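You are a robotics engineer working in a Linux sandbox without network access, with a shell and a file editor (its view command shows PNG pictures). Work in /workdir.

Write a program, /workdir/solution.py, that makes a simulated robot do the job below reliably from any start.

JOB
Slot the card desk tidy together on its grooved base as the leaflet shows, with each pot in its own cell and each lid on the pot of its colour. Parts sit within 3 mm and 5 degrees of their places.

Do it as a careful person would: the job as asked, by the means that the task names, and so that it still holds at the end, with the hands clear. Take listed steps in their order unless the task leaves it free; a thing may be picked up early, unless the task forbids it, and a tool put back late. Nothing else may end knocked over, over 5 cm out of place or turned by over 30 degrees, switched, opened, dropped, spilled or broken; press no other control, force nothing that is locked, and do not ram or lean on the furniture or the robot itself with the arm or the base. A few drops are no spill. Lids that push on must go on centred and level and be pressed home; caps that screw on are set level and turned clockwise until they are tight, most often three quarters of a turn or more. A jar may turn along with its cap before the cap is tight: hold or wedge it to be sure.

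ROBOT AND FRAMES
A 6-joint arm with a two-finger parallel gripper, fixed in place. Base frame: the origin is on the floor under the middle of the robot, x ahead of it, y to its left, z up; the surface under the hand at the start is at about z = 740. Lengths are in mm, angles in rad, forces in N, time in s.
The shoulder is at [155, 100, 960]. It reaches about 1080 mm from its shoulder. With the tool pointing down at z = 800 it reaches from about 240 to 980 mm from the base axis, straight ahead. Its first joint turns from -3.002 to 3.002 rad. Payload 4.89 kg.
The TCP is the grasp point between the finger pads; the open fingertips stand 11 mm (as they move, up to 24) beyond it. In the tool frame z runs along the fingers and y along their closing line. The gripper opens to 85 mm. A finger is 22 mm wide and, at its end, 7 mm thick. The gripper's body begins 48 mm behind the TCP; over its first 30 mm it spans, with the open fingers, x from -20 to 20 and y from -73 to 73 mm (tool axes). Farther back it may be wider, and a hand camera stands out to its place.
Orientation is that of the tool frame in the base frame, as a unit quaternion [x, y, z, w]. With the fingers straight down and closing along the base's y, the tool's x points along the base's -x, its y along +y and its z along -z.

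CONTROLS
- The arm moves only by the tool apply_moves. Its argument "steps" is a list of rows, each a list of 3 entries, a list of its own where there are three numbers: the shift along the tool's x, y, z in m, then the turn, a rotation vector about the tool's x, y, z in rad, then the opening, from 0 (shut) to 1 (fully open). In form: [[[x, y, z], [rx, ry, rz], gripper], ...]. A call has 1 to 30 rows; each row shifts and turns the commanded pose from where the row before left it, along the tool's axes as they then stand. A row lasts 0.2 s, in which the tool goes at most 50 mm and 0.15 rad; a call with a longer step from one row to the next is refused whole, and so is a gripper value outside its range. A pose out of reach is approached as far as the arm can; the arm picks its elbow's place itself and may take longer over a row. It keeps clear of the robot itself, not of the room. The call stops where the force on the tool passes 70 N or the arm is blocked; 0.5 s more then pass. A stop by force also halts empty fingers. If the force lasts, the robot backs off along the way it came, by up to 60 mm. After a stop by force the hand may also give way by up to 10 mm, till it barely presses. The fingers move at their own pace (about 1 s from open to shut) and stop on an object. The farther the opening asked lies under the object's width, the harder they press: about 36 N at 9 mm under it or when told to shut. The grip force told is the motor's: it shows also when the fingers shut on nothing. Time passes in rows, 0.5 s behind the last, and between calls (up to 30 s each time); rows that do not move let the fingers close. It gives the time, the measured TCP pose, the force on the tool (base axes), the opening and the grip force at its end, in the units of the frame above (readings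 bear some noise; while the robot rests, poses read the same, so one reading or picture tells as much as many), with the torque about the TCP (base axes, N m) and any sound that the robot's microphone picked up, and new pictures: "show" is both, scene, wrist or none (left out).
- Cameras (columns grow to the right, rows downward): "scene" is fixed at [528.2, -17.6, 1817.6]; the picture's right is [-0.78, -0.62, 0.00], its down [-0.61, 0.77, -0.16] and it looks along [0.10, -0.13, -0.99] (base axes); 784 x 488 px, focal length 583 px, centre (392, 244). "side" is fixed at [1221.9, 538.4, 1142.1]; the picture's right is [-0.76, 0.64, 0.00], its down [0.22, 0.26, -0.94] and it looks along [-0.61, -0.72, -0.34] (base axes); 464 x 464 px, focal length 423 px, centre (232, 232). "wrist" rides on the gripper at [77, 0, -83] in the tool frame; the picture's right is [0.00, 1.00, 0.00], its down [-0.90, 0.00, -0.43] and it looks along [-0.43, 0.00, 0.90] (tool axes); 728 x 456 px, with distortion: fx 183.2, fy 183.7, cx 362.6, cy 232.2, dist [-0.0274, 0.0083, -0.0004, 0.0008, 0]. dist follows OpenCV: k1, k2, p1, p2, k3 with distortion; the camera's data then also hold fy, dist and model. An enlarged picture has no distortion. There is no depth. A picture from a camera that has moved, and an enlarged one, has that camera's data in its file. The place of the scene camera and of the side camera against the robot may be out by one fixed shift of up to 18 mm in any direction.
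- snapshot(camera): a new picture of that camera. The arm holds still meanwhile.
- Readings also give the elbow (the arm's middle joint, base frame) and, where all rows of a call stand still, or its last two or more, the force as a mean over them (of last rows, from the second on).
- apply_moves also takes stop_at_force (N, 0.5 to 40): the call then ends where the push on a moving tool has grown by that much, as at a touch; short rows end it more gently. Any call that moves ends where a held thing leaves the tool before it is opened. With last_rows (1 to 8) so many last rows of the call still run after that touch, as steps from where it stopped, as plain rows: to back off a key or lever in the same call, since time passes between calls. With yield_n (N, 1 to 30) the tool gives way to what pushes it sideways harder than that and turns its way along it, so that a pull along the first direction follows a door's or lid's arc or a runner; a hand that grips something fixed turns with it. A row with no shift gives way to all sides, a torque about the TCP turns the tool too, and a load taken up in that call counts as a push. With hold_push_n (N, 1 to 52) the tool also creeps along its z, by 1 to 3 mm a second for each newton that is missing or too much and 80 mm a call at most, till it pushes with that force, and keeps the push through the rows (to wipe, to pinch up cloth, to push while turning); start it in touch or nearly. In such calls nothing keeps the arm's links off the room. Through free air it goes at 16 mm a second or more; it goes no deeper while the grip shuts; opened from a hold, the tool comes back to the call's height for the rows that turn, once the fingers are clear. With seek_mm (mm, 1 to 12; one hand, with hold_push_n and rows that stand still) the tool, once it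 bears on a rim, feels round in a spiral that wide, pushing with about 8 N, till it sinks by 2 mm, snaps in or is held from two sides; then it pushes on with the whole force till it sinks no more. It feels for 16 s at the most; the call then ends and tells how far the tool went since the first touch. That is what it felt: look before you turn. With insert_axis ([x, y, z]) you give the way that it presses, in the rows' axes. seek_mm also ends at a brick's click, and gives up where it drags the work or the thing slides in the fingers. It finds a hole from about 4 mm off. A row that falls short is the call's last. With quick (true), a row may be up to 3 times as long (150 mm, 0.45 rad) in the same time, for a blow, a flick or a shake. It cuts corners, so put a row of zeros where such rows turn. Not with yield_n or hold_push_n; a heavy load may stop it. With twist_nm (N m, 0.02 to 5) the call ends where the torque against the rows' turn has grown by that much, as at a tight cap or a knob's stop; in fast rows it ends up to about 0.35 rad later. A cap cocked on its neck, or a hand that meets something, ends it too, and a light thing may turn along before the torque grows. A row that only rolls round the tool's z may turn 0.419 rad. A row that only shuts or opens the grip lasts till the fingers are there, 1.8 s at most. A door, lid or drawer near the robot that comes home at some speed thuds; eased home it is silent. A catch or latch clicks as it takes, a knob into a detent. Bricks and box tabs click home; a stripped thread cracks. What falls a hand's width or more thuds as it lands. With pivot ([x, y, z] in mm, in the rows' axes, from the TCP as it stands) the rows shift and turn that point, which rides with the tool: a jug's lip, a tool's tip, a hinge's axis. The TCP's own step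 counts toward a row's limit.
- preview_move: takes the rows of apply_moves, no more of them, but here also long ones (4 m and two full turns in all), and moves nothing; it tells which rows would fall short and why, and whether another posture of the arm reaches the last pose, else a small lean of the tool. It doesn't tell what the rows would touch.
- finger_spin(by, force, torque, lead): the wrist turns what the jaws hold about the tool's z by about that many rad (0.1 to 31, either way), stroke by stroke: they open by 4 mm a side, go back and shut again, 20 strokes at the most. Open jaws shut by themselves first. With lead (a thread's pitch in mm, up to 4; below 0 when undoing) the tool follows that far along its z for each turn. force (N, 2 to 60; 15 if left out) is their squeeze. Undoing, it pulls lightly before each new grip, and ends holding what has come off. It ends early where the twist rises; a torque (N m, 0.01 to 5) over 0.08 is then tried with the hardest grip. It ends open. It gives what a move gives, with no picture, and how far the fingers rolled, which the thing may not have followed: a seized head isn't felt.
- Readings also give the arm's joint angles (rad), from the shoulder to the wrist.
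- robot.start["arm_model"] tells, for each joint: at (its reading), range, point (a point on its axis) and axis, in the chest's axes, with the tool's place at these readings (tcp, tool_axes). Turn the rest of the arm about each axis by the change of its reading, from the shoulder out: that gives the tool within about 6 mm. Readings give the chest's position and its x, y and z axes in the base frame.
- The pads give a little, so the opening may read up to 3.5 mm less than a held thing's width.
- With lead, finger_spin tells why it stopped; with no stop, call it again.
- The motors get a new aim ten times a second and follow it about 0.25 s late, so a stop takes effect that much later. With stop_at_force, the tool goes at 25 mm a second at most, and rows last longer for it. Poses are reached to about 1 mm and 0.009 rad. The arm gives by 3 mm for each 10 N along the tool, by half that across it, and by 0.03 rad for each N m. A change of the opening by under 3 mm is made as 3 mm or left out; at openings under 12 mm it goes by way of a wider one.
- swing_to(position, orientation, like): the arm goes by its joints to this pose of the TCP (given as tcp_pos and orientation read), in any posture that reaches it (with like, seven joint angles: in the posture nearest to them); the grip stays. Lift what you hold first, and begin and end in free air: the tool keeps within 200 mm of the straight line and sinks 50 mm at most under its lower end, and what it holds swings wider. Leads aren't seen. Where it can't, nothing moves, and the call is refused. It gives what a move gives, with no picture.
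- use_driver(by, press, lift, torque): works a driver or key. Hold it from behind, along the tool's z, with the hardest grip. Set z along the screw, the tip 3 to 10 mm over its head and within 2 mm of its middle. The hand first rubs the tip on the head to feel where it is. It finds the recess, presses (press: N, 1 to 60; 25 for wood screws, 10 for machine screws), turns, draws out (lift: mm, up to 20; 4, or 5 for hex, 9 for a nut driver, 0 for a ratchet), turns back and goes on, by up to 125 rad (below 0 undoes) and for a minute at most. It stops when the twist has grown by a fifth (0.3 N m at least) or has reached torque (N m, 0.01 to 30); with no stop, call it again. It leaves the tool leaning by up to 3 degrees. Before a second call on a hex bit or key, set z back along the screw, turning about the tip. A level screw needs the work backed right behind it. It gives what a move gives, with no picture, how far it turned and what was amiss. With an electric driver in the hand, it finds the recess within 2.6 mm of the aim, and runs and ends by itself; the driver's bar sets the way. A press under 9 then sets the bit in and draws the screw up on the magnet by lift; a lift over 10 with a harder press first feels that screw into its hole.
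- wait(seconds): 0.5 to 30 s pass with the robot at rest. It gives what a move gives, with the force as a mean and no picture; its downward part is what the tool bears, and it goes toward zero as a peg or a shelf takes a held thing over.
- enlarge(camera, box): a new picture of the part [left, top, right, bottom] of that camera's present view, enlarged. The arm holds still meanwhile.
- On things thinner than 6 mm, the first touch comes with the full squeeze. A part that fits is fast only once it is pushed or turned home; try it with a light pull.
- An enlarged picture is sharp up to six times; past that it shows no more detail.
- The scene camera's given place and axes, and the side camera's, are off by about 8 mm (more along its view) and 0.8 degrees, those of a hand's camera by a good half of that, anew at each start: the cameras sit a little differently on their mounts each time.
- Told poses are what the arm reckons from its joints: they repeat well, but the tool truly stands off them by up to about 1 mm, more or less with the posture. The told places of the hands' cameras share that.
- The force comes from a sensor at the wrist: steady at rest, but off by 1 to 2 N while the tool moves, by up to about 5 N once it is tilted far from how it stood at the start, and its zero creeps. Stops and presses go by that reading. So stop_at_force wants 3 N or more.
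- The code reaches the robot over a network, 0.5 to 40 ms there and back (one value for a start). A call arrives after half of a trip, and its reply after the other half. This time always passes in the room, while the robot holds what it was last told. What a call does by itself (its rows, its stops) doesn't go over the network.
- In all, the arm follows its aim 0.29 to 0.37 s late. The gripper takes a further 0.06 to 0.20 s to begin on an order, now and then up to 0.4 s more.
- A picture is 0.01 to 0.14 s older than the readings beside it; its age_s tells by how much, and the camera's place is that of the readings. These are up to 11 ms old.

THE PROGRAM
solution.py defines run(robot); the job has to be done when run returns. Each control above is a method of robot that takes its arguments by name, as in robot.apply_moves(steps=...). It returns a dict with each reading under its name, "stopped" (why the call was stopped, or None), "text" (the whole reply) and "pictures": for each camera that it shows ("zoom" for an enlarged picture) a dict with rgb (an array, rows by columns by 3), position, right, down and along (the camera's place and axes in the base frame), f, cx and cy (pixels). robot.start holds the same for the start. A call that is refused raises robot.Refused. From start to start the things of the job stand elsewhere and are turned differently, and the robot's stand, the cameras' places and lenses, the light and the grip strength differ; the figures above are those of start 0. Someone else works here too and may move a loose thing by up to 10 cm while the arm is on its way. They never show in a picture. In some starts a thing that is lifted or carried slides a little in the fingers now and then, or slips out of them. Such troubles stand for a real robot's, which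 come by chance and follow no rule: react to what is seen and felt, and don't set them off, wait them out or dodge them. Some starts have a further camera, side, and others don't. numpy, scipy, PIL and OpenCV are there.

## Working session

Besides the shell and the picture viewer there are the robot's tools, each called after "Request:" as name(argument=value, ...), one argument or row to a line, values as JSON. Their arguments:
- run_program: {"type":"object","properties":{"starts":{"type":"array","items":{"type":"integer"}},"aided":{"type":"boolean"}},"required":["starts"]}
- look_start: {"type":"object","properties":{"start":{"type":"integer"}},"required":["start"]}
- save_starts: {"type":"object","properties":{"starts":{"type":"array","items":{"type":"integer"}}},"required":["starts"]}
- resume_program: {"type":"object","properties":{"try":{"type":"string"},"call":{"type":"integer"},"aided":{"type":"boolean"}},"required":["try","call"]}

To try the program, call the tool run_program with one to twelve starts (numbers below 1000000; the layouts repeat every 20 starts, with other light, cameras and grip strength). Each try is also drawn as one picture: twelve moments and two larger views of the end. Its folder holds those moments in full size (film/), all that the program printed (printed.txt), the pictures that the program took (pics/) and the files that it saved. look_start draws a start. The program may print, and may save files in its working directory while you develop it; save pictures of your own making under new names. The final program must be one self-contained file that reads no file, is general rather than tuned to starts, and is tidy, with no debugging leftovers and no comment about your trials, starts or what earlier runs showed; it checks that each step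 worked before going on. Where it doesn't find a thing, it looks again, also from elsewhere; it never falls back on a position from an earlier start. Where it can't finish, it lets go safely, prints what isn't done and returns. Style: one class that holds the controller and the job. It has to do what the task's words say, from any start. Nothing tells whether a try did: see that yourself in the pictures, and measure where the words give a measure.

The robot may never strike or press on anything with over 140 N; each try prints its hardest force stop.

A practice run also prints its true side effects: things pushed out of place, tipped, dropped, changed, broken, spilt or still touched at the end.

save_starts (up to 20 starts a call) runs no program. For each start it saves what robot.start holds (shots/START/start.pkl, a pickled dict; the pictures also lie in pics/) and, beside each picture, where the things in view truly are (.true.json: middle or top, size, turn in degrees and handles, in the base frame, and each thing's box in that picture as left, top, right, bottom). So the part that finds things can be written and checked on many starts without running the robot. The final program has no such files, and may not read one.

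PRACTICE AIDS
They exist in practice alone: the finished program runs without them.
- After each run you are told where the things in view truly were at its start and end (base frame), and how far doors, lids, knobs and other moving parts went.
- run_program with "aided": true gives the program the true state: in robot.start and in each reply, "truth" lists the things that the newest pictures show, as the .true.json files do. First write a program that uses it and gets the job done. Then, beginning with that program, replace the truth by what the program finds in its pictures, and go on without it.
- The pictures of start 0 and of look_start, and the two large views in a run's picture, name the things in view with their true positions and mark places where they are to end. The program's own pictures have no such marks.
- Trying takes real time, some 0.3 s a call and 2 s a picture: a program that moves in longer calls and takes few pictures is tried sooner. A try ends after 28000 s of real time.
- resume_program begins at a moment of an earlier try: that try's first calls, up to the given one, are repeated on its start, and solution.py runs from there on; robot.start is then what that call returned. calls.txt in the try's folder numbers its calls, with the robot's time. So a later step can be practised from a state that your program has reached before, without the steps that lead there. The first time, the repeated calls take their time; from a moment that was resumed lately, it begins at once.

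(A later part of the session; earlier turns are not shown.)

```bash
cd /workdir && cat dev/src/c_shapes.py dev/src/d_pictures.py
```

```text
from b_arm import *


# ---------------------------------------------------------------- shapes of the things

def edge_model(edges, boxes, spacing):
    """Points along edges given as (start, end, face normal, face normal, bright side), and solid boxes."""
    rows = []
    for start, end, first, second, bright in edges:
        start, end = np.array(start, float), np.array(end, float)
        margin = min(1 / length(end - start), 1 / 3)
        for t in np.linspace(margin, 1 - margin, max(2, int(length(end - start) / spacing))):
            rows.append([start + t * (end - start), unit(end - start), first, second, bright])
    points, along, first, second, bright = np.array(rows, float).transpose(1, 0, 2)
    return Record(points=points, along=along, first=first, second=second, bright=bright, boxes=boxes)


def joined(pieces):
    """One edge model from pieces given as (pose, edge model)."""
    ways = {name: np.concatenate([getattr(model, name) @ T[:3, :3].T for T, model in pieces])
            for name in ("along", "first", "second", "bright")}
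    return Record(points=np.concatenate([apply(T, model.points) for T, model in pieces]),
                  boxes=[b for T, model in pieces for b in placed(T, model.boxes)], **ways)


def loop(points, face, lit=0):
    """The edges of a level polygon, anticlockwise; lit is 1 where its inside is the brighter side."""
    points = np.array(points, float)
    outs = np.cross(unit(np.roll(points, -1, 0) - points), UP)
    return [(start, end, face, out, -lit * out) for start, end, out in zip(points, np.roll(points, -1, 0), outs)]


def ring(half_x, half_y, z, face=UP, lit=0, y=0.0):
    return loop([(-half_x, y - half_y, z), (half_x, y - half_y, z),
                 (half_x, y + half_y, z), (-half_x, y + half_y, z)], face, lit)


def base_edges():
    """The label, the grooves and the rim. The origin is the middle of the top; the label lies towards -y."""
    grooves = [ring(GROOVE_LENGTH / 2, GROOVE_WIDTH / 2, 0, lit=-1, y=y) for y in (-PITCH, 0, PITCH)]
    rim = ring(92, 72.5, 0)[::2] + ring(99.5, 65, 0)[1::2]
    return ring(30, 4, 0, lit=1, y=-65), sum(grooves, []), rim


def grip(tips, width, cost, deeper=0.0, round=False):
    """A way to hold a part, by the pose of the fingertips in its frame. Across a wide span the squeeze is light.

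    deeper is how much farther the fingers may go, unless they touch what the part lies on.
    """
    return Record(pose=backed(tips, fingertip(width)), width=width, gap=width + 12, cost=cost, deeper=deeper,
                  squeeze=width - 2 if width > 20 else 0.0, round=round)


def rests(hull, turn, cost, slotted=False):
    """Ways to set a part down on the rack, in a lane or on the rails, for a new hold.

    The cost tells how far that leaves it from a good hold.
    """
    points = apply(pose(turn=turn), corners(hull))
    middle = (points.min(0) + points.max(0)) / 2
    stance = pose(-np.array([*middle[:2], points[:, 2].min()]), turn)
    spots = (product(LANES, [0], (0, 180)) if slotted else
             product(np.array(LANES[1:]) - RACK_PITCH / 2, [RAIL_HEIGHT], range(0, 360, 30)))
    return [Record(pose=flat(x, y, z, np.radians(yaw)) @ stance, cost=cost + abs(x) / 25, slotted=slotted)
            for (y, z, yaw), x in product(spots, (0, -25, 25))]


def fit_of(entry, caught, press, stride):
    """How a part goes into an opening: how deep, under which height it is sure to be in, with what force,
    and in which steps along its x and y the opening is felt for."""
    return Record(entry=entry, caught=caught, press=press, stride=np.array(stride))


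def shape(kind, model, hull, sides, grips, rests, seat, play, coloured=None):
    """What is known of a kind of part. Its origin is the middle of its underside.

    sides is the order of its symmetry, and play how far off it may be from where it is expected.
    """
    rng = np.random.default_rng(0)
    body = [apply(middle, rng.uniform(-1, 1, (int(np.prod(half) / 25) + 1, 3)) * np.maximum(half - 1.2, 0))
            for middle, half in coloured or model.boxes]
    bounds = middle, half = box(*np.column_stack([corners(model.boxes).min(0), corners(model.boxes).max(0)]))
    halo = apply(middle, np.array(list(product(np.linspace(-1, 1, 5), repeat=3))) * (half + 7) * (half > CARD))
    turns = [flat(0, 0, 0, 2 * np.pi * k / sides) for k in range(sides)]
    grips = [g for g in grips if clearance(g.pose[None], hand_boxes(g.gap), model.boxes)[0] > 1]
    return Record(kind=kind, model=model, hull=corners(hull), body=np.concatenate(body), bounds=bounds, half=half,
                  halo=np.unique(halo[distances(halo, [bounds])[:, 0] > 5], axis=0), turns=turns, seat=seat,
                  play=np.array(play), thin=half[1] < CARD,
                  grips=[replaced(g, pose=turn @ g.pose) for turn in turns for g in grips],
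                  rests=[replaced(rest, pose=rest.pose @ turn) for turn in turns for rest in rests])


def spanning_grips(points, leans, beyond):
    """Grips across a pot or a lid's plate, the fingertips a little beyond one of the points."""
    return [grip(backed(downward(point, yaw, pitch), -beyond), POT, 6.0)
            for point, yaw, pitch in product(points, (0, np.pi), np.radians(leans))]


def wall_model(half, height, slots, slots_up):
    """A slotted wall that runs along x; the mouths of its slots are chamfered."""
    gap, depth, wide, high = 1.9, 21.0, 2.3, 4.5
    ends = [-half] + [slot + side * gap for slot in slots for side in (-1, 1)] + [half]
    spine, root, waist, mouth = np.abs(height * slots_up - np.array([height, depth, high, 0]))
    outline, boxes = [(-half, spine)], [box(half, CARD / 2, (spine, root))]
    for left, right in zip(ends[::2], ends[1::2]):
        outline += [(left, root)] * (left != -half)
        outline += [(left, waist), (left + wide, mouth), (right - wide, mouth), (right, waist)]
        outline += [(right, root)] * (right != half)
        boxes.append(box((left, right), CARD / 2, (spine, waist)))
        boxes.append(box((left + wide, right - wide), CARD / 2, (root, mouth)))
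    points = np.insert(np.array(outline + [(half, spine)]), 1, 0.0, axis=1)
    across = np.array([0.0, 1.0, 0.0])
    normals = np.cross(unit(np.roll(points, -1, 0) - points), across) * (1 if slots_up else -1)
    edges = []
    for i, (point, following) in enumerate(zip(points, np.roll(points, -1, 0))):
        edges.append((point - across * CARD / 2, point + across * CARD / 2, normals[i - 1], normals[i], 0 * UP))
        for face in (across, -across):
            edges.append((point + face * CARD / 2, following + face * CARD / 2, face, normals[i], 0 * UP))
    return edge_model(edges, boxes, 3.0)


def wall_shape(kind, half, height, slots, slots_up, holds, seat):
    """A wall is pinched by its faces, best between two slots with the camera towards its nearer end.

    One that lies flat is taken across its height and stood on end in the rack, where it can be pinched.
    """
    hull, grips = [box(half, CARD / 2, (0, height))], []
    overturned, lying = pose((0, 0, height), (np.pi, 0, 0)), pose((0, 0, height / 2), (-np.pi / 2, 0, 0))
    for (x, dear), yaw, pitch in product(holds + ((half - 8, 5),), (0, np.pi), np.radians(range(-50, 51, 10))):
        for pads, shallow in ((31, 0), (40, 1), (height + 3, 4)):
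            tips = backed(downward((x, 0, pads + 5 * abs(np.sin(pitch))), yaw, pitch), -14)
            cost = dear + (yaw > 0 and x > 0) * 2.5 + abs(pitch) * 3.5 + shallow
            grips += [grip(tips, CARD, cost), grip(overturned @ tips, CARD, cost)]
    solid = [x for x in (0, 14, 25, 38, 50, 62, half - 5.5) if x < half - 5 and min(abs(x - s) for s in slots) > 7]
    for x, side, yaw, pitch in product(solid, (-1, 1), (0, np.pi), np.radians((0, -30, 30, -40, 40))):
        tips = downward((side * x, 0, 0.7), yaw, pitch) @ pose((11 * np.sign(pitch), 0, 0))
        grips.append(grip(lying @ tips, height, 8 + abs(x - 45) / 15 + abs(pitch) * 3, deeper=3.5))
    stands = rests(hull, (0, 0, 0), 0, True) + rests(hull, (0, np.pi / 2, 0), 4, True)
    return shape(kind, wall_model(half, height, slots, slots_up), hull, 2, grips,
                 stands + rests(hull, (np.pi / 2, 0, 0), 12), seat, (2, 1, 1, 0.04, 0.01, 0.01))


def pot_shape(height):
    """An open square pot, pinched by one of its sides."""
    outer, inner = POT / 2, POT / 2 - CARD
    edges = ring(outer, outer, height) + ring(inner, inner, height, lit=-1) + ring(outer, outer, 0, -UP)
    boxes = [box(outer, outer, (0, CARD))]
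    for side in (-1, 1):
        boxes.append(box((side * inner, side * outer), outer, (0, height)))
        boxes.append(box(outer, (side * inner, side * outer), (0, height)))
        edges += [((side * outer, other * outer, 0), (side * outer, other * outer, height),
                   (side, 0, 0), (0, other, 0), 0 * UP) for other in (-1, 1)]
    grips = [grip(backed(downward((0, outer - CARD / 2, height), yaw, np.radians(side * lean)), -depth), CARD, lean / 15)
             for lean, depth in ((0, min(height - 45.5, 24.0)), (25, 15.0), (45, 13.0))
             for side in ((-1, 1) if lean else (1,)) for yaw in (0, np.pi)]
    grips += spanning_grips([(0, 0, z) for z in (20, height / 2, height - 20)], range(0, 360, 45), 6)
    hull = [box(outer, outer, (0, height))]
    stands = rests(hull, (0, 0, 0), 0) + rests(hull, (0, np.pi / 2, 0), 8)
    return shape("pot", edge_model(edges, boxes, 2.5), hull, 4, grips, stands, fit_of(42.0, 30.0, 6.0, (1.3, 1.3)),
                 (2, 2, 1.5, 0.03, 0.03, 0.04))


def turned_edges(profile, sides=16):
    """The facet edges of a round body; profile lists (radius, height) from its foot to its top."""
    profile = np.array(profile, float)
    normals = unit(np.diff(profile, axis=0)[:, ::-1] * (1, -1))
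    step = 2 * np.pi / sides

    def spun(pair, k):
        return np.array([pair[0] * np.cos(k * step), pair[0] * np.sin(k * step), pair[1]])

    edges = [(spun(point, k - 0.5), spun(point, k + 0.5), spun(below, k), spun(above, k), 0 * UP)
             for point, below, above in zip(profile[1:], normals, normals[1:]) for k in range(sides)]
    return edges + [(spun(low, k), spun(high, k), spun(normal, k - 0.5), spun(normal, k + 0.5), 0 * UP)
                    for low, high, normal in zip(profile, profile[1:], normals) if normal[0] > 0.9
                    for k in range(sides)]


def lid_shape():
    """A plate with a plug under it, held by its round knob."""
    outer, plug, top, knob, height = POT / 2, 18.75, PLUG + 2.5, 7.85, 26.0
    edges = ring(outer, outer, top) + ring(outer, outer, PLUG, -UP) + ring(plug, plug, 0.3, -UP)
    edges += turned_edges([(5, 13), (7.1, 13.8), (knob, 15.7), (knob, 23.3), (7.1, 25.2), (5, height), (0, height)])
    card = [box(outer, outer, (PLUG, top)), box(plug, plug, (0, PLUG))]
    model = edge_model(edges, card + [box(5.3, 5.3, (top, height - 0.5))], 2.5)
    grips = [grip(downward((0, 0, top + 3 + 11 * abs(np.sin(pitch))), yaw, pitch), 2 * knob, yaw + 8 * abs(pitch), round=True)
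             for yaw, pitch in product((0, np.pi / 4), np.radians((0, -25, 25)))]
    grips += spanning_grips([(0, 0, PLUG + 1)], range(70, 291, 10), 4)
    stands = [rest for lean, cost in ((0, 0), (25, 2), (45, 5), (132, 12))
              for rest in rests(model.boxes, (0, np.radians(lean), 0), cost)]
    return shape("lid", model, card, 4, grips, stands, fit_of(PLUG, 3.5, 8.0, (1.0, 1.0)), (2, 2, 2, 0.05, 0.05, 0.04),
                 coloured=card[:1])


BASE = edge_model(sum(base_edges(), []), [box(100, 73, (TABLE_Z - BASE_Z, 0))], 3.0)
BASE_PATTERN = edge_model(base_edges()[0] * 3 + base_edges()[1], [], 20.0)

# The rack's origin is the middle of its board's top. The short walls stand in the four lanes towards -y.
RAILS = [y + side * 4.5 for y in LANES for side in (-1, 1)]
RACK = edge_model([edge for y in RAILS for edge in ring(RAIL_REACH, 2.5, RAIL_HEIGHT, y=y)],
                  [box(99, 119.5, (TABLE_Z - BOARD_Z, 0))]
                  + [box(RAIL_REACH, (y - 2.5, y + 2.5), (0, RAIL_HEIGHT)) for y in RAILS], 3.0)
RACK_PATTERN = edge_model(ring(99, 119, 0, lit=1) + [e for y in LANES[:4] for e in ring(63, 2, 42, lit=1, y=y)],
                          [], 20.0)

# The leaflet's origin is the middle of its lower edge; it leans back towards +y.
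SHEET = pose(turn=(np.radians(60), 0, 0))
LEAFLET_BOXES = placed(SHEET, [box(210, (0, 297), 2)]) + [box(210, (60, 200), (0, 100))]

SLIT = fit_of(GROOVE_DEPTH, 4.0, 4.0, (0.0, 0.7))
LONG_WALL = wall_shape("long wall", 88.0, 52.0, (-75, -25, 25, 75), True, ((50, 0), (0, 3)), SLIT)
SHORT_WALL = wall_shape("short wall", 63.0, 42.0, (-50, 0, 50), False, ((25, 0),), fit_of(42.0, 12.0, 12.0, (3.0, 2.0)))
LOW_POT, LID = pot_shape(58.0), lid_shape()
RACKED = [SHORT_WALL] * 4 + [LONG_WALL] * 3


def centre(part):
    return apply(part.pose, part.form.bounds[0][:3, 3])


def leaflet_steps():
    """The places to fill, in the leaflet's order: (name, shape, colour, pose on the base)."""
    back, front = PITCH / 2, -PITCH / 2
    steps = [(f"{name} long wall", LONG_WALL, "grey", flat(0, y, -GROOVE_DEPTH))
             for name, y in (("back", PITCH), ("middle", 0), ("front", -PITCH))]
    steps += [(f"short wall {k + 1}", SHORT_WALL, "grey", flat((k - 1.5) * PITCH, 0, 0, np.pi / 2)) for k in range(4)]
    pots = {"blue": (LOW_POT, PITCH, back), "orange": (pot_shape(78.0), 0, back),
            "teal": (pot_shape(92.0), -PITCH, back), "green": (LOW_POT, PITCH, front),
            "yellow": (LOW_POT, 0, front), "red": (LOW_POT, -PITCH, front)}
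    steps += [(f"{colour} pot", form, colour, flat(x, y, 0)) for colour, (form, x, y) in pots.items()]
    steps += [(f"{colour} lid", LID, colour, flat(*pots[colour][1:], 2 * LOW_POT.half[2] - PLUG))
              for colour in ("green", "yellow", "red", "blue")]
    return steps
from c_shapes import *


# ---------------------------------------------------------------- pictures

def make_view(picture, mount=np.eye(4), gains=1.0, screens=()):
    """A picture without distortion. mount corrects its camera's pose; screens are boxes in front of it."""
    axes = np.column_stack([picture["right"], picture["down"], picture["along"]])
    told = pose(picture["position"], Rotation.from_matrix(axes).as_matrix())
    image = cv2.GaussianBlur(picture["rgb"].astype(np.float32), (0, 0), 0.8)
    return Record(image=image, told=told, pose=told @ mount, gains=gains, f=picture["f"],
                  centre=np.array([picture["cx"], picture["cy"]]) - 0.5, screens=list(screens))


def project(view, points):
    local = apply(inverse(view.pose), points)
    return view.f * local[..., :2] / np.maximum(local[..., 2:], 1.0) + view.centre


def cast(view, pixels, z):
    """Where the rays through pixels come down to the height z."""
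    rays = np.insert((pixels - view.centre) / view.f, 2, 1.0, axis=-1) @ view.pose[:3, :3].T
    return view.pose[:3, 3] + rays * ((z - view.pose[2, 3]) / np.minimum(rays[..., 2], -0.05))[..., None]


def shown(view, points, others=()):
< truncated lines 260-358 >
...ces, points):
        x, y, z = apply(SHEET, points).T
        cos, sin = np.cos(places[:, 2:]), np.sin(places[:, 2:])
        world = [places[:, :1] + cos * x - sin * y, places[:, 1:2] + sin * x + cos * y, TABLE_Z + z + 0 * cos]
        return sample(image, project(view, np.stack(world, axis=-1)) + 1)

    def merits(places, inset):
        inner, outer = (read(paper, places, np.insert(rim * (210 - d, 297 - 2 * d) + (0, d), 2, 0, axis=1))
                        for d in (inset, -inset))
        return (np.minimum(inner - outer, 2 * inner).mean(1) + read(ink, places, panels).mean(1)) / 3

    place, score = np.array([*near[:2], 0.0]), 0.0
    for steps, stride, inset in (((18, 18, 20), (25, 25, 0.155), 18), ((7, 7, 5), (6, 6, 0.035), 8),
                                 ((5, 5, 4), (2.5, 2.5, 0.012), 5)):
        places = place + np.array(list(product(*(range(-n, n + 1) for n in steps)))) * stride
        merit = np.concatenate([merits(chunk, inset) for chunk in np.array_split(places, 4)])
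        place, score = places[merit.argmax()], merit.max()
    return Record(pose=flat(*place[:2], TABLE_Z, place[2]), support=score)


def blobs(view, mask, least, most):
    """The outlines of the mask's patches that are between least and most mm2 large on the table."""
    mask = cv2.morphologyEx(mask, cv2.MORPH_OPEN, np.ones((3, 3), np.uint8))
    outlines = [c[:, 0].astype(float) for c in cv2.findContours(mask, cv2.RETR_EXTERNAL, cv2.CHAIN_APPROX_NONE)[0]]
    depths = [apply(inverse(view.pose), cast(view, c.mean(0), BASE_Z + 10))[2] for c in outlines]
    return [c for c, depth in zip(outlines, depths)
            if least < cv2.contourArea(np.float32(c)) * (depth / view.f) ** 2 < most]


def attitudes(form):
    """Rotations in which a pot or a lid may rest, and how unusual each is."""
    leans = [(0, 1, 0.0), (15, 8, 0.15), (90, 4, 0.3), (180, 1, 0.4)]
    leans += [(27, 8, 0.2), (130, 4, 0.4)] if form is LID else [(75, 4, 0.5), (105, 4, 0.5)]
    found = [(flat(0, 0, 0, np.radians(yaw + 360 * k / ways)) @ pose(turn=(np.radians(lean), 0, 0))
              @ flat(0, 0, 0, -2 * np.pi * k / ways), unusual)
             for lean, ways, unusual in leans for k in range(ways) for yaw in range(0, 90, 9)]
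    return np.array([T for T, _ in found]), np.array([unusual for _, unusual in found])


def match_outline(view, form, outline, levels=(744.0,)):
    """Poses of a pot or lid whose silhouette is like the outline, the best first, and their misfits in mm."""
    wanted = (outline @ COMPASS).max(0) + 0.5
    turns, unusual = attitudes(form)
    poses, unusual = np.tile(turns, (len(levels), 1, 1)), np.tile(unusual, len(levels))
    floor = np.repeat(levels, len(turns))
    spokes = (form.hull - form.hull.mean(0)) @ poses[:, :3, :3].transpose(0, 2, 1)
    height = floor - (corners(form.model.boxes) - form.hull.mean(0)).dot(poses[:, 2, :3].T).min(0)
    pixels = np.tile(outline.mean(0), (len(poses), 1))
    for _ in range(4):
        middles = cast(view, pixels, height)
        scale = apply(inverse(view.pose), middles)[:, 2:] / view.f
        misfit = np.clip((wanted - (project(view, middles[:, None] + spokes) @ COMPASS).max(1)) * scale, -6, 6)
        pixels += 2 * (misfit / scale) @ COMPASS.T / COMPASS.shape[1]
    poses[:, :3, 3] = middles - poses[:, :3, :3] @ form.hull.mean(0)
    cost = np.abs(misfit).mean(1) + unusual + (floor - min(levels)) / 100
    return poses[np.argsort(cost)], np.sort(cost)


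# ---------------------------------------------------------------- fitting edge models

def visible_edges(view, model, T, others=(), most=700):
    """Indices of the model's edge points that the view shows."""
    sight = unit(apply(inverse(T), view.pose[:3, 3]) - model.points)
    first, second = (sight * model.first).sum(1), (sight * model.second).sum(1)
    sharp = (model.first * model.second).sum(1) < 0.5
    facing = np.where(sharp, np.maximum(first, second) > 0.01, first * second < 0)
    chosen = np.flatnonzero(facing & (np.abs((sight * model.along).sum(1)) < 0.97))
    chosen = chosen[shown(view, apply(T, model.points[chosen]), placed(T, model.boxes) + list(others))]
    return chosen[::len(chosen) // most + 1]


def edge_profiles(view, model, T, chosen, reach):
    """Edge points in the picture, their normals, and how sharply the colour changes within reach along them."""
    points = model.points[chosen]
    pixels = project(view, apply(T, points))
    along = unit(project(view, apply(T, points + model.along[chosen])) - pixels)
    normal = along[:, ::-1] * (1, -1)
    bright = ((project(view, apply(T, points + model.bright[chosen])) - pixels) * normal).sum(1).round(6)
    grid = (pixels[:, None, None] + np.arange(-reach - 1, reach + 2)[:, None, None] * normal[:, None, None]
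            + np.array([-2, 0, 2])[:, None] * along[:, None, None])
    colours = sample(view.image, grid).mean(2)
    change = (colours[:, 2:] - colours[:, :-2]) / 2
    strength = length(change) / np.sqrt(colours[:, 1:-1].mean(-1) + 25) * (change.sum(-1) * bright[:, None] >= 0)
    return Record(view=view, points=points, pixels=pixels, normal=normal, strength=strength)


def match_edges(view, model, T, chosen, reach):
    """For each edge point the best edge in the picture within reach pixels."""
    seen = edge_profiles(view, model, T, chosen, reach + 1)
    before, here, after = seen.strength[:, :-2], seen.strength[:, 1:-1], seen.strength[:, 2:]
    steps = np.arange(-reach, reach + 1)
    merit = np.sqrt(np.minimum(here, 2.0)) * np.exp(-(steps / reach) ** 2)
    merit *= (here >= before) & (here > after) & (here > 0.25)
    rows, best = np.arange(len(chosen)), merit.argmax(1)
    before, here, after = before[rows, best], here[rows, best], after[rows, best]
    offset = steps[best] + 0.5 * (after - before) / np.maximum(2 * here - before - after, 1e-6)
    found = merit[rows, best] > 0
    return Record(view=view, found=found, points=seen.points[found], normal=seen.normal[found],
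                  pixels=(seen.pixels + offset[:, None] * seen.normal)[found])


def misses(matches, T):
    """Distances in pixels between matched edges and the model's at pose T."""
    return np.concatenate([((project(m.view, apply(T, m.points)) - m.pixels) * m.normal).sum(1) for m in matches])


def slopes(residuals, x):
    r = residuals(x)
    return r, np.column_stack([(residuals(x + 1e-3 * e) - r) / 1e-3 for e in np.eye(len(x))])


def solve(residuals, x, scales):
    """Robust least squares from x on, for parameters that are expected to be zero within one."""
    for scale in scales:
        r, J = slopes(residuals, x)
        weight = 0.5 / (1 + (r / scale) ** 2) ** 2
        x = x - np.linalg.solve(J.T @ (J * weight[:, None]) + np.eye(len(x)), J.T @ (r * weight) + x)
    return x


def importance(J):
    """Weights for edge points, so that the few that fix a direction count as much as the many that fix another."""
    leverage = ((J @ np.linalg.inv(J.T @ J + 20 * np.eye(J.shape[1]))) * J).sum(1)
    weight = np.clip(leverage / max(leverage.mean(), 1e-9), 0.6, 8)
    return np.float32(weight / weight.sum())


def climb(seen, J, x):
    """Searches widely round x (in units of its spread) for where the edge points gather most contrast."""
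    rng, weight = np.random.default_rng(0), importance(J)
    strength = np.concatenate([s.strength for s in seen])
    reach = strength.shape[1] // 2
    peak = (strength >= np.roll(strength, 1, 1)) & (strength > np.roll(strength, -1, 1))
    reward = np.float32(np.sqrt(np.clip(strength - 0.15, 0, 1.5)) * peak)
    reward[:, [0, -1]] = 0
    power, ways = np.linalg.eigh(J.T @ (J * weight[:, None]))
    pace = np.sqrt(np.maximum(power, 1e-9))
    strides = (np.linspace(-3, 3, 100)[:, None, None] * ways.T).reshape(-1, 6)
    best, width = np.zeros((1, 6)), np.clip(pace.max(), 2.0, 24.0)
    while width > 0.6:
        spread = np.minimum(width / pace, 1.0 if len(best) == 1 else 0.5)
        tries = np.concatenate([best, best[0] + strides, best[rng.integers(len(best), size=1200)]
                                + (rng.normal(size=(1200, 6)) * spread) @ ways.T])
        blur = max(width / 2.5, 0.9)
        soft = cv2.GaussianBlur(reward, (2 * int(3 * blur) + 1, 1), blur) * blur * 2.5
        cells = np.clip(np.float32(tries) @ np.float32(J.T) + reach + 0.5, 0, 2 * reach).astype(np.int32)
        merit = soft[np.arange(len(J)), cells] @ weight - 0.004 * ((tries + x) ** 2).sum(1)
        best, width = tries[np.argsort(-merit)[:20]], width / 1.7
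    return x + best[0]


def fit(views, model, guess, sigma, others=(), climbs=1):
    """The pose, within about sigma of guess, at which the model's edges lie on the pictures'.

    support is the share of its visible edges that the pictures bear out, and asked their number.
    """
    def at(z):
        return nudged(guess, z * np.asarray(sigma))

    x = np.zeros(6)
    for stage in range(climbs + 1):
        sights = [(view, visible_edges(view, model, at(x), others)) for view in views]
        sights = [(view, chosen) for view, chosen in sights if len(chosen)]
        if sum(len(chosen) for _, chosen in sights) < 8:
            return Record(pose=guess, support=0.0, asked=0, matches=[])
        seen = [edge_profiles(view, model, at(x), chosen, 64 if stage < climbs else 1) for view, chosen in sights]
        J = slopes(lambda z: misses(seen, at(z)), x)[1]
        if stage < climbs:
            x = climb(seen, J, x)
    for reach in (3, 2):
        matches = [match_edges(view, model, at(x), chosen, reach) for view, chosen in sights]
        x = solve(lambda z: misses(matches, at(z)), x, (reach, reach / 2))
    weight = importance(J)[np.concatenate([m.found for m in matches])]
    return Record(pose=at(x), support=weight @ (np.abs(misses(matches, at(x))) < 1.3), asked=len(J), matches=matches)


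def outline_misfit(view, form, T, outline):
    """How far, in mm, a part's silhouette lies from the outline on average."""
    hull = apply(T, form.hull)
    misfit = (outline @ COMPASS).max(0) + 0.5 - (project(view, hull) @ COMPASS).max(0)
    return np.abs(misfit).mean() * abs(apply(inverse(view.pose), hull.mean(0))[2]) / view.f


def recognise(view, form, colour, outline, others):
    """The pose of a pot or lid that best explains a coloured patch, and how well it does."""
    poses, costs = match_outline(view, form, outline)
    best, tried = Record(pose=poses[0], merit=0.0), []
    for guess in poses[costs < min(costs[0] + 1.0, 4.5)]:
        if len(tried) < 4 and all(guess[:3, 2] @ other[:3, 2] < 0.98 for other in tried):
            tried.append(guess)
            found = fit([view], form.model, guess, (3, 3, 4, 0.08, 0.08, 0.08), others, 2)
            found.merit = found.support * (coverage(view, form, colour, found.pose, others) or 0.0)
            found.merit -= min(outline_misfit(view, form, found.pose, outline), 4) / 20
            found.merit += (found.support - 0.6) * found.asked / 300
            best = max(best, found, key=lambda option: option.merit)
    return best


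def refit(views, model, guess, firm, loose, others=()):
    """Fits within firm of guess, unless a fit within loose is clearly better borne out."""
    near, far = fit(views, model, guess, firm, others), fit(views, model, guess, loose, others, 2)
    return far if far.support > near.support + 0.12 else near


# ---------------------------------------------------------------- finding a fallen part

CELL = 4.0
TUMBLES = np.array([flat(0, 0, 0, yaw) @ pose(turn=(0, pitch, 0)) @ pose(turn=(roll, 0, 0))
                    for yaw in np.radians(range(0, 180, 5)) for pitch in np.radians((0, -7, 7, -15, 15, -26, 26, 90))
                    for roll in np.radians(range(0, 360, 15))])


def unexplained(view, colour, known):
    """The colour's mask without the known boxes and the view's screens."""
    mask = colour_mask(view, colour)
    for solid in known + view.screens:
        points = corners([(solid[0], solid[1] + 1.5)])
        if apply(inverse(view.pose), points)[:, 2].min() > 5:
            cv2.fillConvexPoly(mask, cv2.convexHull(np.int32(project(view, points))), 0)
    return cv2.morphologyEx(mask, cv2.MORPH_OPEN, np.ones((3, 3), np.uint8))


def evidence(views, colour, points, twins, others):
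    """For each point, from -1 to 1, how well the views agree that something new of the colour is there."""
    votes = []
    for view in views:
        reach = np.ones((int(CELL * view.f / length(view.pose[:3, 3] - points.mean(0)) / 2) * 2 + 1,) * 2, np.uint8)
        rating = 1.2 * colour_mask(view, colour) + 0.8 * unexplained(view, colour, twins) - 1
        votes.append(sample(cv2.dilate(np.float32(rating), reach), project(view, points).reshape(500, -1, 2)).ravel())
    likely, total = np.flatnonzero(np.max(votes, axis=0) > 0.5), np.full(len(points), -1.0)
    total[likely] = 0
    for view, vote in zip(views, votes):
        seen = likely[shown(view, points[likely], twins + others)]
        total[seen] += vote[seen] / len(views)
    return total


def hunt(views, form, colour, middle, twins, others, guesses=()):
    """The pose, in any attitude, of a part near middle that the views show; twins are known things of its colour."""
    size = np.array([100, 100, 60])
    origin = np.array([*(middle[:2] - CELL * 50), TABLE_Z + 2 - 6 * CELL])
    points = origin + CELL * np.indices(size).reshape(3, -1).T
    volume = np.float32(evidence(views, colour, points, twins, others))
    volume[points[:, 2] < TABLE_Z - 2] = -1
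    hub = form.hull.mean(0)
    inner, outer = form.body[::len(form.body) // 60 + 1] - hub, form.halo - hub
    crowd = cv2.blur(np.maximum(volume, 0).reshape(size), (5, 5)).ravel()
    spots = np.argsort(-volume - crowd)[:2500:5]
    strides, scores = np.array([size[1] * size[2], size[2], 1]), []

    def cells(offsets):
        return np.int32(np.round(offsets / CELL)) @ strides

    for T in TUMBLES:
        inside, outside = (volume.take(spots[:, None] + cells(apply(T, body)), mode="clip") for body in (inner, outer))
        scores.append(inside.mean(1) - 0.5 * np.maximum(outside + 0.3, 0).mean(1))
    scores, tried, best = np.array(scores), [], Record(merit=0.0)
    for guess in [*guesses, *(shifted(TUMBLES[k], points[spots[scores[k].argmax()]]) @ pose(-hub)
                              for k in np.argsort(-scores.max(1))[:400])]:
        if len(tried) < 16 and all(min(length(apply(guess @ turn, form.hull) - apply(other, form.hull)).max()
                                       for turn in form.turns) > 14 for other in tried):
            tried.append(guess)
            found = fit(views, form.model, guess, (3, 3, 3, 0.12, 0.06, 0.06), twins + others, 2)
            body = apply(found.pose, inner + hub)
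            found.merit = found.support * (0.7 + 0.3 * volume.take(cells(body - origin), mode="clip").mean())
            if np.median(distances(body, twins + others).min(1)) > 0.7 and found.asked > 40:
                best = max(best, found, key=lambda option: option.merit)
    return best
```

```bash
cd /workdir && sed -n 24,128p dev/src/d_pictures.py
```

```text
def shown(view, points, others=()):
    """Indices of the points that lie in the picture with nothing in front of them."""
    pixels = project(view, points)
    chosen = np.flatnonzero(((pixels > 3) & (pixels < np.array(view.image.shape[1::-1]) - 4)).all(-1))
    return chosen[~hidden(view.pose[:3, 3], points[chosen], view.screens + list(others))]


def sample(image, pixels):
    grid = pixels.reshape(len(pixels), -1, 2).astype(np.float32)
    values = cv2.remap(image, grid, None, cv2.INTER_LINEAR, borderMode=cv2.BORDER_REPLICATE)
    return values.reshape(pixels.shape[:-1] + image.shape[2:])


def white_balance(view, base):
    """Channel gains that give the base's wood its own colour."""
    spots = apply(base, list(product(range(-80, 81, 4), (-35, -15, 15, 35), [0])))
    gains = BASE_TINT / np.median(sample(view.image, project(view, spots[shown(view, spots)])), axis=0)
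    return gains / gains.mean()


def hsv(view):
    return cv2.split(cv2.cvtColor(np.float32(view.image * view.gains), cv2.COLOR_RGB2HSV))


def colour_mask(view, colour):
    low, high, least, most = COLOURS[colour]
    hue, saturation, value = hsv(view)
    return np.uint8(((hue - low) % 360 <= high - low) & (saturation >= least) & (saturation <= most) & (value > 12))


def coverage(view, form, colour, T, others=()):
    """The share of a part's visible body that has its colour in the picture; None if it is hidden."""
    body = apply(T, form.body)
    knob = placed(T, form.model.boxes[-1:]) if form is LID else []
    body = body[shown(view, body, list(others) + knob)]
    return sample(colour_mask(view, colour), project(view, body)).mean() if len(body) >= 8 else None


# ---------------------------------------------------------------- coarse searches

COMPASS = np.array([np.cos(np.arange(24) * np.pi / 12), np.sin(np.arange(24) * np.pi / 12)])


def top_view(view, image, frame, half, step):
    """The image as seen from straight above the plane z = 0 of frame, about its origin."""
    T = inverse(view.pose) @ frame
    lens = np.array([[view.f, 0, view.centre[0]], [0, view.f, view.centre[1]], [0, 0, 1]])
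    cells = np.array([[step, 0, -half * step], [0, step, -half * step], [0, 0, 1]])
    return cv2.warpPerspective(image, lens @ T[:3, [0, 1, 3]] @ cells, (2 * half + 1,) * 2,
                               flags=cv2.INTER_LINEAR | cv2.WARP_INVERSE_MAP, borderValue=np.nan)


def scan(view, pattern, middle, radius, yaws, step=2.0):
    """The level pose within radius of middle at which most of the pattern's edges show, and their share."""
    blur = max(0.1, 0.5 * step * view.f / length(view.pose[:3, 3] - middle))
    shade = cv2.GaussianBlur(np.log(view.image.mean(2) + 12), (0, 0), blur)
    cells, ways = np.round(pattern.points[:, :2] / step).astype(int), np.abs(pattern.bright).argmax(1)
    rim, size = np.abs(cells).max() + 2, int(radius / step)
    best = Record(support=-1.0)
    for yaw in yaws:
        total = np.zeros((2 * size + 1,) * 2, np.int16)
        for z in np.unique(pattern.points[:, 2]):
            plan = top_view(view, shade, flat(*middle[:2], middle[2] + z, yaw), size + rim, step)
            for way, smear in enumerate(((1, 5), (5, 1))):
                slope = np.nan_to_num(cv2.Sobel(plan, -1, 1 - way, way, ksize=1))
                slope = np.clip(cv2.blur(slope, smear) * 160, -32, 32).astype(np.int16)
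                for i in np.flatnonzero((pattern.points[:, 2] == z) & (ways == way)):
                    u, v = cells[i] + rim
                    window = slope[v:v + 2 * size + 1, u:u + 2 * size + 1]
                    (np.add if pattern.bright[i, way] > 0 else np.subtract)(total, window, out=total)
        _, score, _, (u, v) = cv2.minMaxLoc(total)
        if score / 32 / len(cells) > best.support:
            best = Record(pose=flat(*middle, yaw) @ flat((u - size) * step, (v - size) * step, 0),
                          support=score / 32 / len(cells))
    return best


def find_rack(view, near):
    """The rack, found by its board and its white walls and turned so that all its walls are grey."""
    found = scan(view, RACK_PATTERN, np.array([*near[:2], BOARD_Z]), 450, np.radians(np.arange(0, 360, 2)))
    walls = np.concatenate([form.body + (0, y, 0) for form, y in zip(RACKED, LANES)])
    options = [found.pose @ flat(0, k * RACK_PITCH, 0, yaw) for k in range(-3, 4) for yaw in (0, np.pi)]
    saturation = hsv(view)[1]
    found.pose = min(options, key=lambda T: sample(saturation, project(view, apply(T, walls))).mean())
    return found


def find_leaflet(view, near):
    """The pose at which the leaning sheet covers print, has a white margin and ends against the table."""
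    hue, saturation, value = hsv(view)
    white = (saturation < 0.16) & (value > 0.6 * np.percentile(value[saturation < 0.16], 95))
    wood = (saturation > 0.2) & (np.abs(hue - 28) < 18)
    paper = np.pad(cv2.GaussianBlur(np.float32(white) - wood, (0, 0), 1.2), 1)
    dense = cv2.blur(np.float32(white), (21, 21))
    ink = np.pad(np.clip(np.minimum(dense, 1 - dense) * 6, 0, 1), 1)
    across, up = np.linspace(-1, 1, 9), np.linspace(0, 1, 6)
    rim = np.array([*product(across, (0, 1)), *product((-1, 1), up[1:-1])])
    panels = [(x, y, 0) for x in (-150, -50, 50, 150) for y in (70, 190)]

    def read(image, places, points):
        x, y, z = apply(SHEET, points).T
        cos, sin = np.cos(places[:, 2:]), np.sin(places[:, 2:])
        world = [places[:, :1] + cos * x - sin * y, places[:, 1:2] + sin * x + cos * y, TABLE_Z + z + 0 * cos]
```

```bash
cd /workdir && sed -n 1,330p dev/src/e_job.py
```

```text
from d_pictures import *


# ---------------------------------------------------------------- the job

TABLE = box(3000, 3000, (0, TABLE_Z))
CLUTTER = box(3000, 3000, (0, 840))  # Loose things stand no higher than this.
LINK_RADIUS = 55.0
STANDOFF, HOVER = 45.0, 25.0
TAPS = np.array([(0, 0), (0, 1), (0, -1), (0, 0), (1, 0), (-1, 0), (1, 1), (-1, -1), (1, -1), (-1, 1),
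                 (0, 2), (0, -2), (2, 0), (-2, 0)])
ATTEMPTS = 12


class Setback(Exception):
    """A step did not work."""


class DeskTidy:
    """Controls the robot and builds the desk tidy."""

    def __init__(self, robot):
        self.robot, self.arm = robot, measure_arm(robot.start)
        self.mounts = {"wrist": np.eye(4), "scene": np.eye(4)}
        self.gains = {"wrist": 1.0, "scene": 1.0}
        self.base = self.rack = self.leaflet = self.held = None
        self.parts = [Record(name=name, form=form, colour=colour, place=place, pose=None, spot=None,
                             sure=False, seated=False, error=0.0) for name, form, colour, place in leaflet_steps()]
        self.rng = np.random.default_rng(0)
        self.setbacks = 0
        self.opening = FULL_GAP
        self.read(robot.start)
        self.aside = self.tool

    # ------------------------------------------------------------ moving

    def read(self, reply):
        self.tool = pose(reply["tcp_pos"], Rotation.from_quat(reply["orientation"]).as_matrix())
        self.gap = reply["finger_gap"]
        self.gripping = reply["grip_force"] > 5

    def move(self, poses, gap=None, **guard):
        """Takes the tool through the poses. Tells whether something stopped it."""
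        self.opening = self.opening if gap is None else gap
        steps = [twist(inverse(A) @ B) for A, B in zip([self.tool] + poses, poses)]
        rows = [[(step[:3] / 1000).tolist(), step[3:].tolist(), self.opening / FULL_GAP] for step in steps]
        for first in range(0, len(rows), 30):
            reply = self.robot.apply_moves(steps=rows[first:first + 30], **guard)
            self.read(reply)
            if self.held and (self.gap < 0.4 * self.held.grip.width or not self.gripping):
                self.forget(self.unhand())
                raise Setback("it slipped out of the fingers")
            if reply["stopped"]:
                return True
        return False

    def go(self, goal, stride=30.0):
        if self.move(line(self.tool, goal, stride) + [goal]):
            raise Setback("the arm was stopped on its way")

    def feel(self, goal, force, stride=4.0):
        """Goes slowly towards goal. Tells whether it met something first."""
        return self.move(line(self.tool, goal, stride), stop_at_force=force)

    def set_gap(self, gap):
        self.move([self.tool], gap)

    def load(self):
        """The boxes of what the hand holds, in the tool's frame."""
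        return placed(self.held.pose, [self.held.part.form.bounds]) if self.held else []

    def travel(self, goal, gap=None):
        """Goes up, across above the things on the table, and down to goal."""
        boxes = hand_boxes(max(self.gap, gap or 0)) + self.load()
        below, leaflet = [CLUTTER] + self.things(), self.leaflet_boxes(15)
        margin = min(10, self.room(np.array([self.tool, goal]), boxes, leaflet).min() - 1)
        for level in range(800, 1300, 10):
            start, end = (raised(T, max(0, level - T[2, 3])) for T in (self.tool, goal))
            way = np.array([start] + swing(self.arm, start, end, 2))
            if self.room(way, boxes, below).min() > 15 and self.room(way, boxes, leaflet).min() > margin:
                break
        else:
            raise Setback("there is no free way")
        if start[2, 3] > self.tool[2, 3] + 2:
            self.go(start)
        if self.move(swing(self.arm, self.tool, end) + [end], gap) or apart(self.tool, end)[0] > 10:
            raise Setback("the arm did not get to where it was sent")
        if end[2, 3] > goal[2, 3] + 2 and self.feel(goal, 8, 10.0):
            raise Setback("something is in the way")

    def settle(self, point, target, ways, tolerance):
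        """Brings a point of the tool to target along the given ways; the arm's aim goes in coarse steps."""
        for attempt in range(8):
            miss = (target - apply(self.tool, point)) @ ways @ ways.T
            if length(miss) < tolerance + 0.05 * attempt:
                break
            self.move([shifted(self.tool, miss)] * 2)

    # ------------------------------------------------------------ what stands where

    def leaflet_boxes(self, margin=0.0):
        if self.leaflet is None:
            return []
        return [(middle, half + margin) for middle, half in placed(self.leaflet, LEAFLET_BOXES)]

    def solids(self, parts):
        return [b for part in parts if part.pose is not None for b in placed(part.pose, part.form.model.boxes)]

    def things(self, *without, base=True, rack=True):
        """The boxes of all that is known to stand on the table."""
        return (placed(self.base, BASE.boxes) * base + placed(self.rack, RACK.boxes) * rack
                + self.solids(part for part in self.parts if not any(part is other for other in without)))

    def twins(self, part):
        """The other parts of the same colour."""
        return [other for other in self.parts if other.colour == part.colour and other is not part]

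    def forget(self, part):
        part.spot, part.pose, part.sure = centre(part), None, False

    def room(self, tools, boxes, obstacles):
        """The room round the hand and the arm at each of the tool poses."""
        links = distances(posture(self.arm, tools).links, obstacles).min((1, 2)) - LINK_RADIUS
        return np.minimum(links, clearance(tools, boxes, obstacles))

    # ------------------------------------------------------------ looking

    def look(self, middle, span, camera="wrist"):
        """A picture, enlarged to show what lies within span of middle."""
        lens = self.robot.start["pictures"][camera]
        eye = self.tool @ CAMERA if camera == "wrist" else make_view(lens).told
        whole = Record(pose=eye @ self.mounts[camera], f=lens["f"], centre=np.array([lens["cx"], lens["cy"]]))
        size = np.array(lens["rgb"].shape[1::-1])
        share = np.clip(2 * span * lens["f"] / max(apply(inverse(whole.pose), middle)[2], 1) / size[1], 1 / 6, 1)
        corner = np.clip(project(whole, middle) - share * size / 2, 0, (1 - share) * size)
        frame = [int(edge) for edge in (*corner, *(corner + share * size))]
        picture = self.robot.enlarge(camera=camera, box=frame)["pictures"]["zoom"]
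        screens = finger_boxes(self.gap) + HOUSING + (CAMERA_BOXES if camera == "scene" else [])
        return make_view(picture, self.mounts[camera], self.gains[camera],
                         placed(self.tool, screens) + self.leaflet_boxes())

    def closeup(self, point):
        """A view past the fingertips of what lies round the point."""
        x, y, z = apply(inverse(self.tool), point)
        return self.look(apply(self.tool, (np.clip(x, 10, 30), y, z)), 65)

    def visit(self, middle, span, earlier=(), subject=None, height=0.0):
        """Looks at a spot with the hand's camera, from a free side and otherwise than the earlier views."""
        boxes, tools = hand_boxes(FULL_GAP) + self.load(), []
        level = max(858 + height, corners(self.things())[:, 2].max() + 18)
        for yaw, pitch in product(np.radians(np.arange(0, 360, 15)), np.radians((20, 10, 0, -10, -20, -30))):
            tool = downward(yaw=yaw, pitch=pitch)
            tool = raised(tool, level - corners(placed(tool, boxes))[:, 2].min())
            eye = tool @ CAMERA
            tools.append(shifted(tool, middle - eye[:3, 3] - eye[:3, 2] * (middle[2] - eye[2, 3]) / eye[2, 2]))
        tools = np.array(tools)
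        eyes, arm = tools @ CAMERA, posture(self.arm, tools)
        cost = 3 * np.abs(tools[:, 2, 0]) + 0.4 * np.abs(arm.roll - posture(self.arm, self.tool[None]).roll)
        cost += 100 * (~arm.reached | (self.room(tools, boxes, [TABLE] + self.leaflet_boxes(15)) < 15))
        for offset in product((-15, 15), (-15, 15), [0]):
            cost += 2 * hidden(eyes[:, :3, 3], np.tile(middle + offset, (len(eyes), 1)),
                               self.things(subject) + self.leaflet_boxes())
        for view in earlier:
            cost += 4 * np.exp(2 * (np.einsum("nij,ij->n", eyes[:, :3, :3], view.pose[:3, :3]) - 3))
        if cost.min() >= 100:
            raise Setback("it is out of the camera's reach")
        self.travel(tools[cost.argmin()], None if self.held else FULL_GAP)
        view = self.look(middle, span)
        view.screens += placed(self.tool, self.load())
        return view

    def survey(self):
        """Finds the base, the rack and the leaflet in the scene camera's picture."""
        picture, home = self.robot.start["pictures"]["scene"], self.tool
        for turn in (0.7, -0.7, 1.2, -1.2, None):
            view = make_view(picture)
            base = scan(view, BASE_PATTERN, cast(view, view.centre, BASE_Z), 600, np.radians(np.arange(0, 360, 3)))
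            view.gains = self.gains["scene"] = white_balance(view, base.pose)
            rack, leaflet = find_rack(view, base.pose[:3, 3]), find_leaflet(view, base.pose[:3, 3])
            if base.support > 0.45 and rack.support > 0.42 and leaflet.support > 0.3:
                self.base, self.rack, self.leaflet, self.aside = base.pose, rack.pose, leaflet.pose, self.tool
                return
            if turn is None:
                raise Setback("the base, the rack and the leaflet are not all in sight")
            self.go(raised(self.tool, max(0, 1080 - self.tool[2, 3])))
            self.move(swing(self.arm, self.tool, flat(0, 0, self.tool[2, 3] - home[2, 3], turn) @ home))
            picture = self.robot.snapshot(camera="scene")["pictures"]["scene"]

    def calibrate(self):
        """Finds how the hand's camera sits on its mount, and the base's true pose, from views all round it."""
        views, found, guess = [], [], self.base
        while len(found) < 6:
            if len(views) == 10:
                raise Setback("the base is not seen clearly")
            views.append(self.visit(guess[:3, 3], 100 if found else 150, views, height=40 * (len(views) % 2 == 0)))
            if not found:
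                yaws = heading(guess) + np.radians(np.arange(-30, 31, 2))
                guess = max((scan(views[-1], BASE_PATTERN, guess[:3, 3] + UP * dz, 130, yaws) for dz in (-12, 0, 12)),
                            key=lambda hit: hit.support).pose
            sighting = fit(views[-1:], BASE, guess, (8, 8, 8, 0.02, 0.02, 0.03), climbs=2)
            if sighting.support > 0.55:
                found.append(sighting)
        matches = [sighting.matches[0] for sighting in found]
        guess = flat(*np.median([s.pose[:2, 3] for s in found], axis=0), BASE_Z, heading(found[0].pose))
        sigma = np.array([10, 10, 10, 0.02, 0.02, 0.02, 10, 10, 1, 0.004, 0.004, 0.05] + [0.4] * 3 * len(matches))

        def residuals(x):
            x = x * sigma
            for match, sway in zip(matches, x[12:].reshape(-1, 3)):
                match.view.pose = shifted(nudged(match.view.told, x[:6]), sway)
            return misses(matches, nudged(guess, x[6:12]))

        x = solve(residuals, np.zeros(len(sigma)), (100, 40, 15, 5, 2, 1, 1, 1))
        if np.abs(x[12:]).max() > 4 or np.median(np.abs(residuals(x))) > 0.8:
            raise Setback("the views of the base do not agree")
        base = nudged(guess, (x * sigma)[6:12])
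        offset = pose((base[:3, 3] - self.base[:3, 3]) * (1, 1, 0))
        self.mounts["wrist"] = nudged(np.eye(4), (x * sigma)[:6])
        self.gains["wrist"] = white_balance(matches[0].view, base)
        self.base, self.rack, self.leaflet = flat(*base[:3, 3], heading(base)), offset @ self.rack, offset @ self.leaflet
        told = make_view(self.robot.start["pictures"]["scene"]).told
        self.mounts["scene"] = inverse(told) @ offset @ told

    def find_walls(self):
        """Measures the rack and notes which wall stands in which lane."""
        lanes = [flat(0, y, 0) for y in LANES]
        model, views = joined([(lane, form.model) for lane, form in zip(lanes, RACKED)]), []
        for _ in range(3):
            views.append(self.visit(apply(self.rack, (0, 0, 45)), 130, views))
            found = fit(views[-1:], model, self.rack, (8, 8, 1, 0.004, 0.004, 0.03), placed(self.rack, RACK.boxes), 2)
            if found.support > 0.5:
                break
        else:
            raise Setback("the rack is not seen clearly")
        self.rack = flat(*found.pose[:2, 3], BOARD_Z, heading(found.pose))
        for lane, form in zip(lanes, RACKED):
            part = next(part for part in self.parts if part.form is form and part.pose is None)
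            part.pose, part.sure = self.rack @ lane, True

    def track_base(self, view, guess):
        """Measures the base, with what is seated on it, near guess. Tells whether the view bears that out."""
        seated = [part for part in self.parts if part.seated]
        model = joined([(np.eye(4), BASE)] + [(part.place, part.form.model) for part in seated])
        whole = fit([view], model, guess, (2, 2, 0.05, 0.0002, 0.0002, 0.015), self.things(*seated, base=False))
        if whole.support < 0.5:
            return False
        lying = [inverse(self.base) @ part.pose for part in seated]
        others = self.things(*seated, base=False) + placed(whole.pose, model.boxes[1:])
        found = fit([view], BASE, whole.pose, (0.7, 0.7, 0.05, 0.0002, 0.0002, 0.005), others, 0)
        self.base = flat(*found.pose[:2, 3], BASE_Z, heading(found.pose))
        for part, offset in zip(seated, lying):
            part.pose = self.base @ offset
        return True

    def find_base(self):
        """Looks whether the base has been moved, and where to."""
        views = []
        for _ in range(4):
            views.append(self.visit(self.base[:3, 3], 150, views, height=40))
            yaws = heading(self.base) + np.radians(np.arange(-50, 51, 2))
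            found = scan(views[-1], BASE_PATTERN, self.base[:3, 3], 130, yaws)
            if self.track_base(views[-1], found.pose) or self.track_base(views[-1], self.base):
                return
        raise Setback("the base is not seen clearly")

    def measure(self, part, view, play=1.0):
        """Refines a part's pose with a new view. Tells whether the view bears it out."""
        form, others = part.form, self.things(part)
        found = refit([view], form.model, part.pose, form.play * play, 2.5 * form.play, others)
        share = coverage(view, form, part.colour, found.pose, others)
        part.sure = found.support > 0.45 and (share is None or share > 0.6)
        if part.sure:
            part.pose = found.pose
        return part.sure

    def notice(self, view):
        """Measures the loose pots and lids that stand upright in a view of the hand's camera."""
        for colour in PAINTS:
            kin = [part for part in self.parts if part.colour == colour]
            loose = [part for part in kin if not part.seated]
            for outline in blobs(view, colour_mask(view, colour), 600, 12000):
                if len(shown(view, cast(view, outline, BASE_Z))) < 0.8 * len(outline):
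                    continue
                if any(part.sure and outline_misfit(view, part.form, part.pose, outline) < 2 for part in kin):
                    continue
                options = [(recognise(view, part.form, colour, outline, self.things(*loose)), part) for part in loose]
                found, part = max(options, key=lambda option: option[0].merit, default=(None, None))
                if part and found.merit > 0.6 and found.pose[2, 2] > 0.85 and found.pose[2, 3] < BOARD_Z + 3:
                    part.pose, part.sure = found.pose, True

    def patches(self, part, view, least):
        """The outlines of what has the part's colour in a view and is no other part, and where they lie."""
        known = self.solids(twin for twin in self.twins(part) if twin.sure)
        outlines = blobs(view, unexplained(view, part.colour, known), least, 15000)
        return [(outline, cast(view, outline.mean(0), BASE_Z + 10)) for outline in outlines]

    def sightings(self, part):
        """Spots where the scene camera shows the part's colour, the likeliest first."""
        middle = apply(self.base, (120, 0, 0)) if part.spot is None else part.spot
        view = self.look(middle, 380, "scene")

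        def doubt(patch):
            outline, spot = patch
            return length(spot - middle) / 300 + (0 if part.form.thin else match_outline(view, part.form, outline)[1][0])

        return [spot for _, spot in sorted(self.patches(part, view, 300), key=doubt)]

    def haunts(self, part):
        """Spots to look at for a part: where it was last, where its colour shows, and then all round."""
        yield from self.sightings(part)[:2] if part.spot is None else [part.spot]
        self.travel(self.aside)
        yield from self.sightings(part)[:4]
        middle = self.base[:3, 3] if part.spot is None else part.spot
        yield from (middle + 170 * (1 + self.setbacks % 2) * np.array([*way, 0]) for way in COMPASS.T[::3])

    def search(self, part, spot, guesses):
        """Looks for a part round a spot, from as many sides as it takes."""
        views, spot = [], np.array([*spot[:2], BASE_Z + 10])
        for _ in range(4):
            views.append(self.visit(spot, 130 if self.setbacks else 100, views, height=30 * bool(self.setbacks)))
            if not self.setbacks:
                self.notice(views[-1])
            near = [hint for view in views for _, hint in self.patches(part, view, 200) if length(hint - spot) < 150]
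            if part.sure or len(views) == 2 and not near:
                return
            if len(views) == 1:
                spot = min(near, key=lambda hint: length(hint - spot), default=spot)
        twins = self.twins(part)
        found = hunt(views, part.form, part.colour, spot, self.solids(twins), self.things(*twins), guesses)
        if found.merit > 0.55:
```

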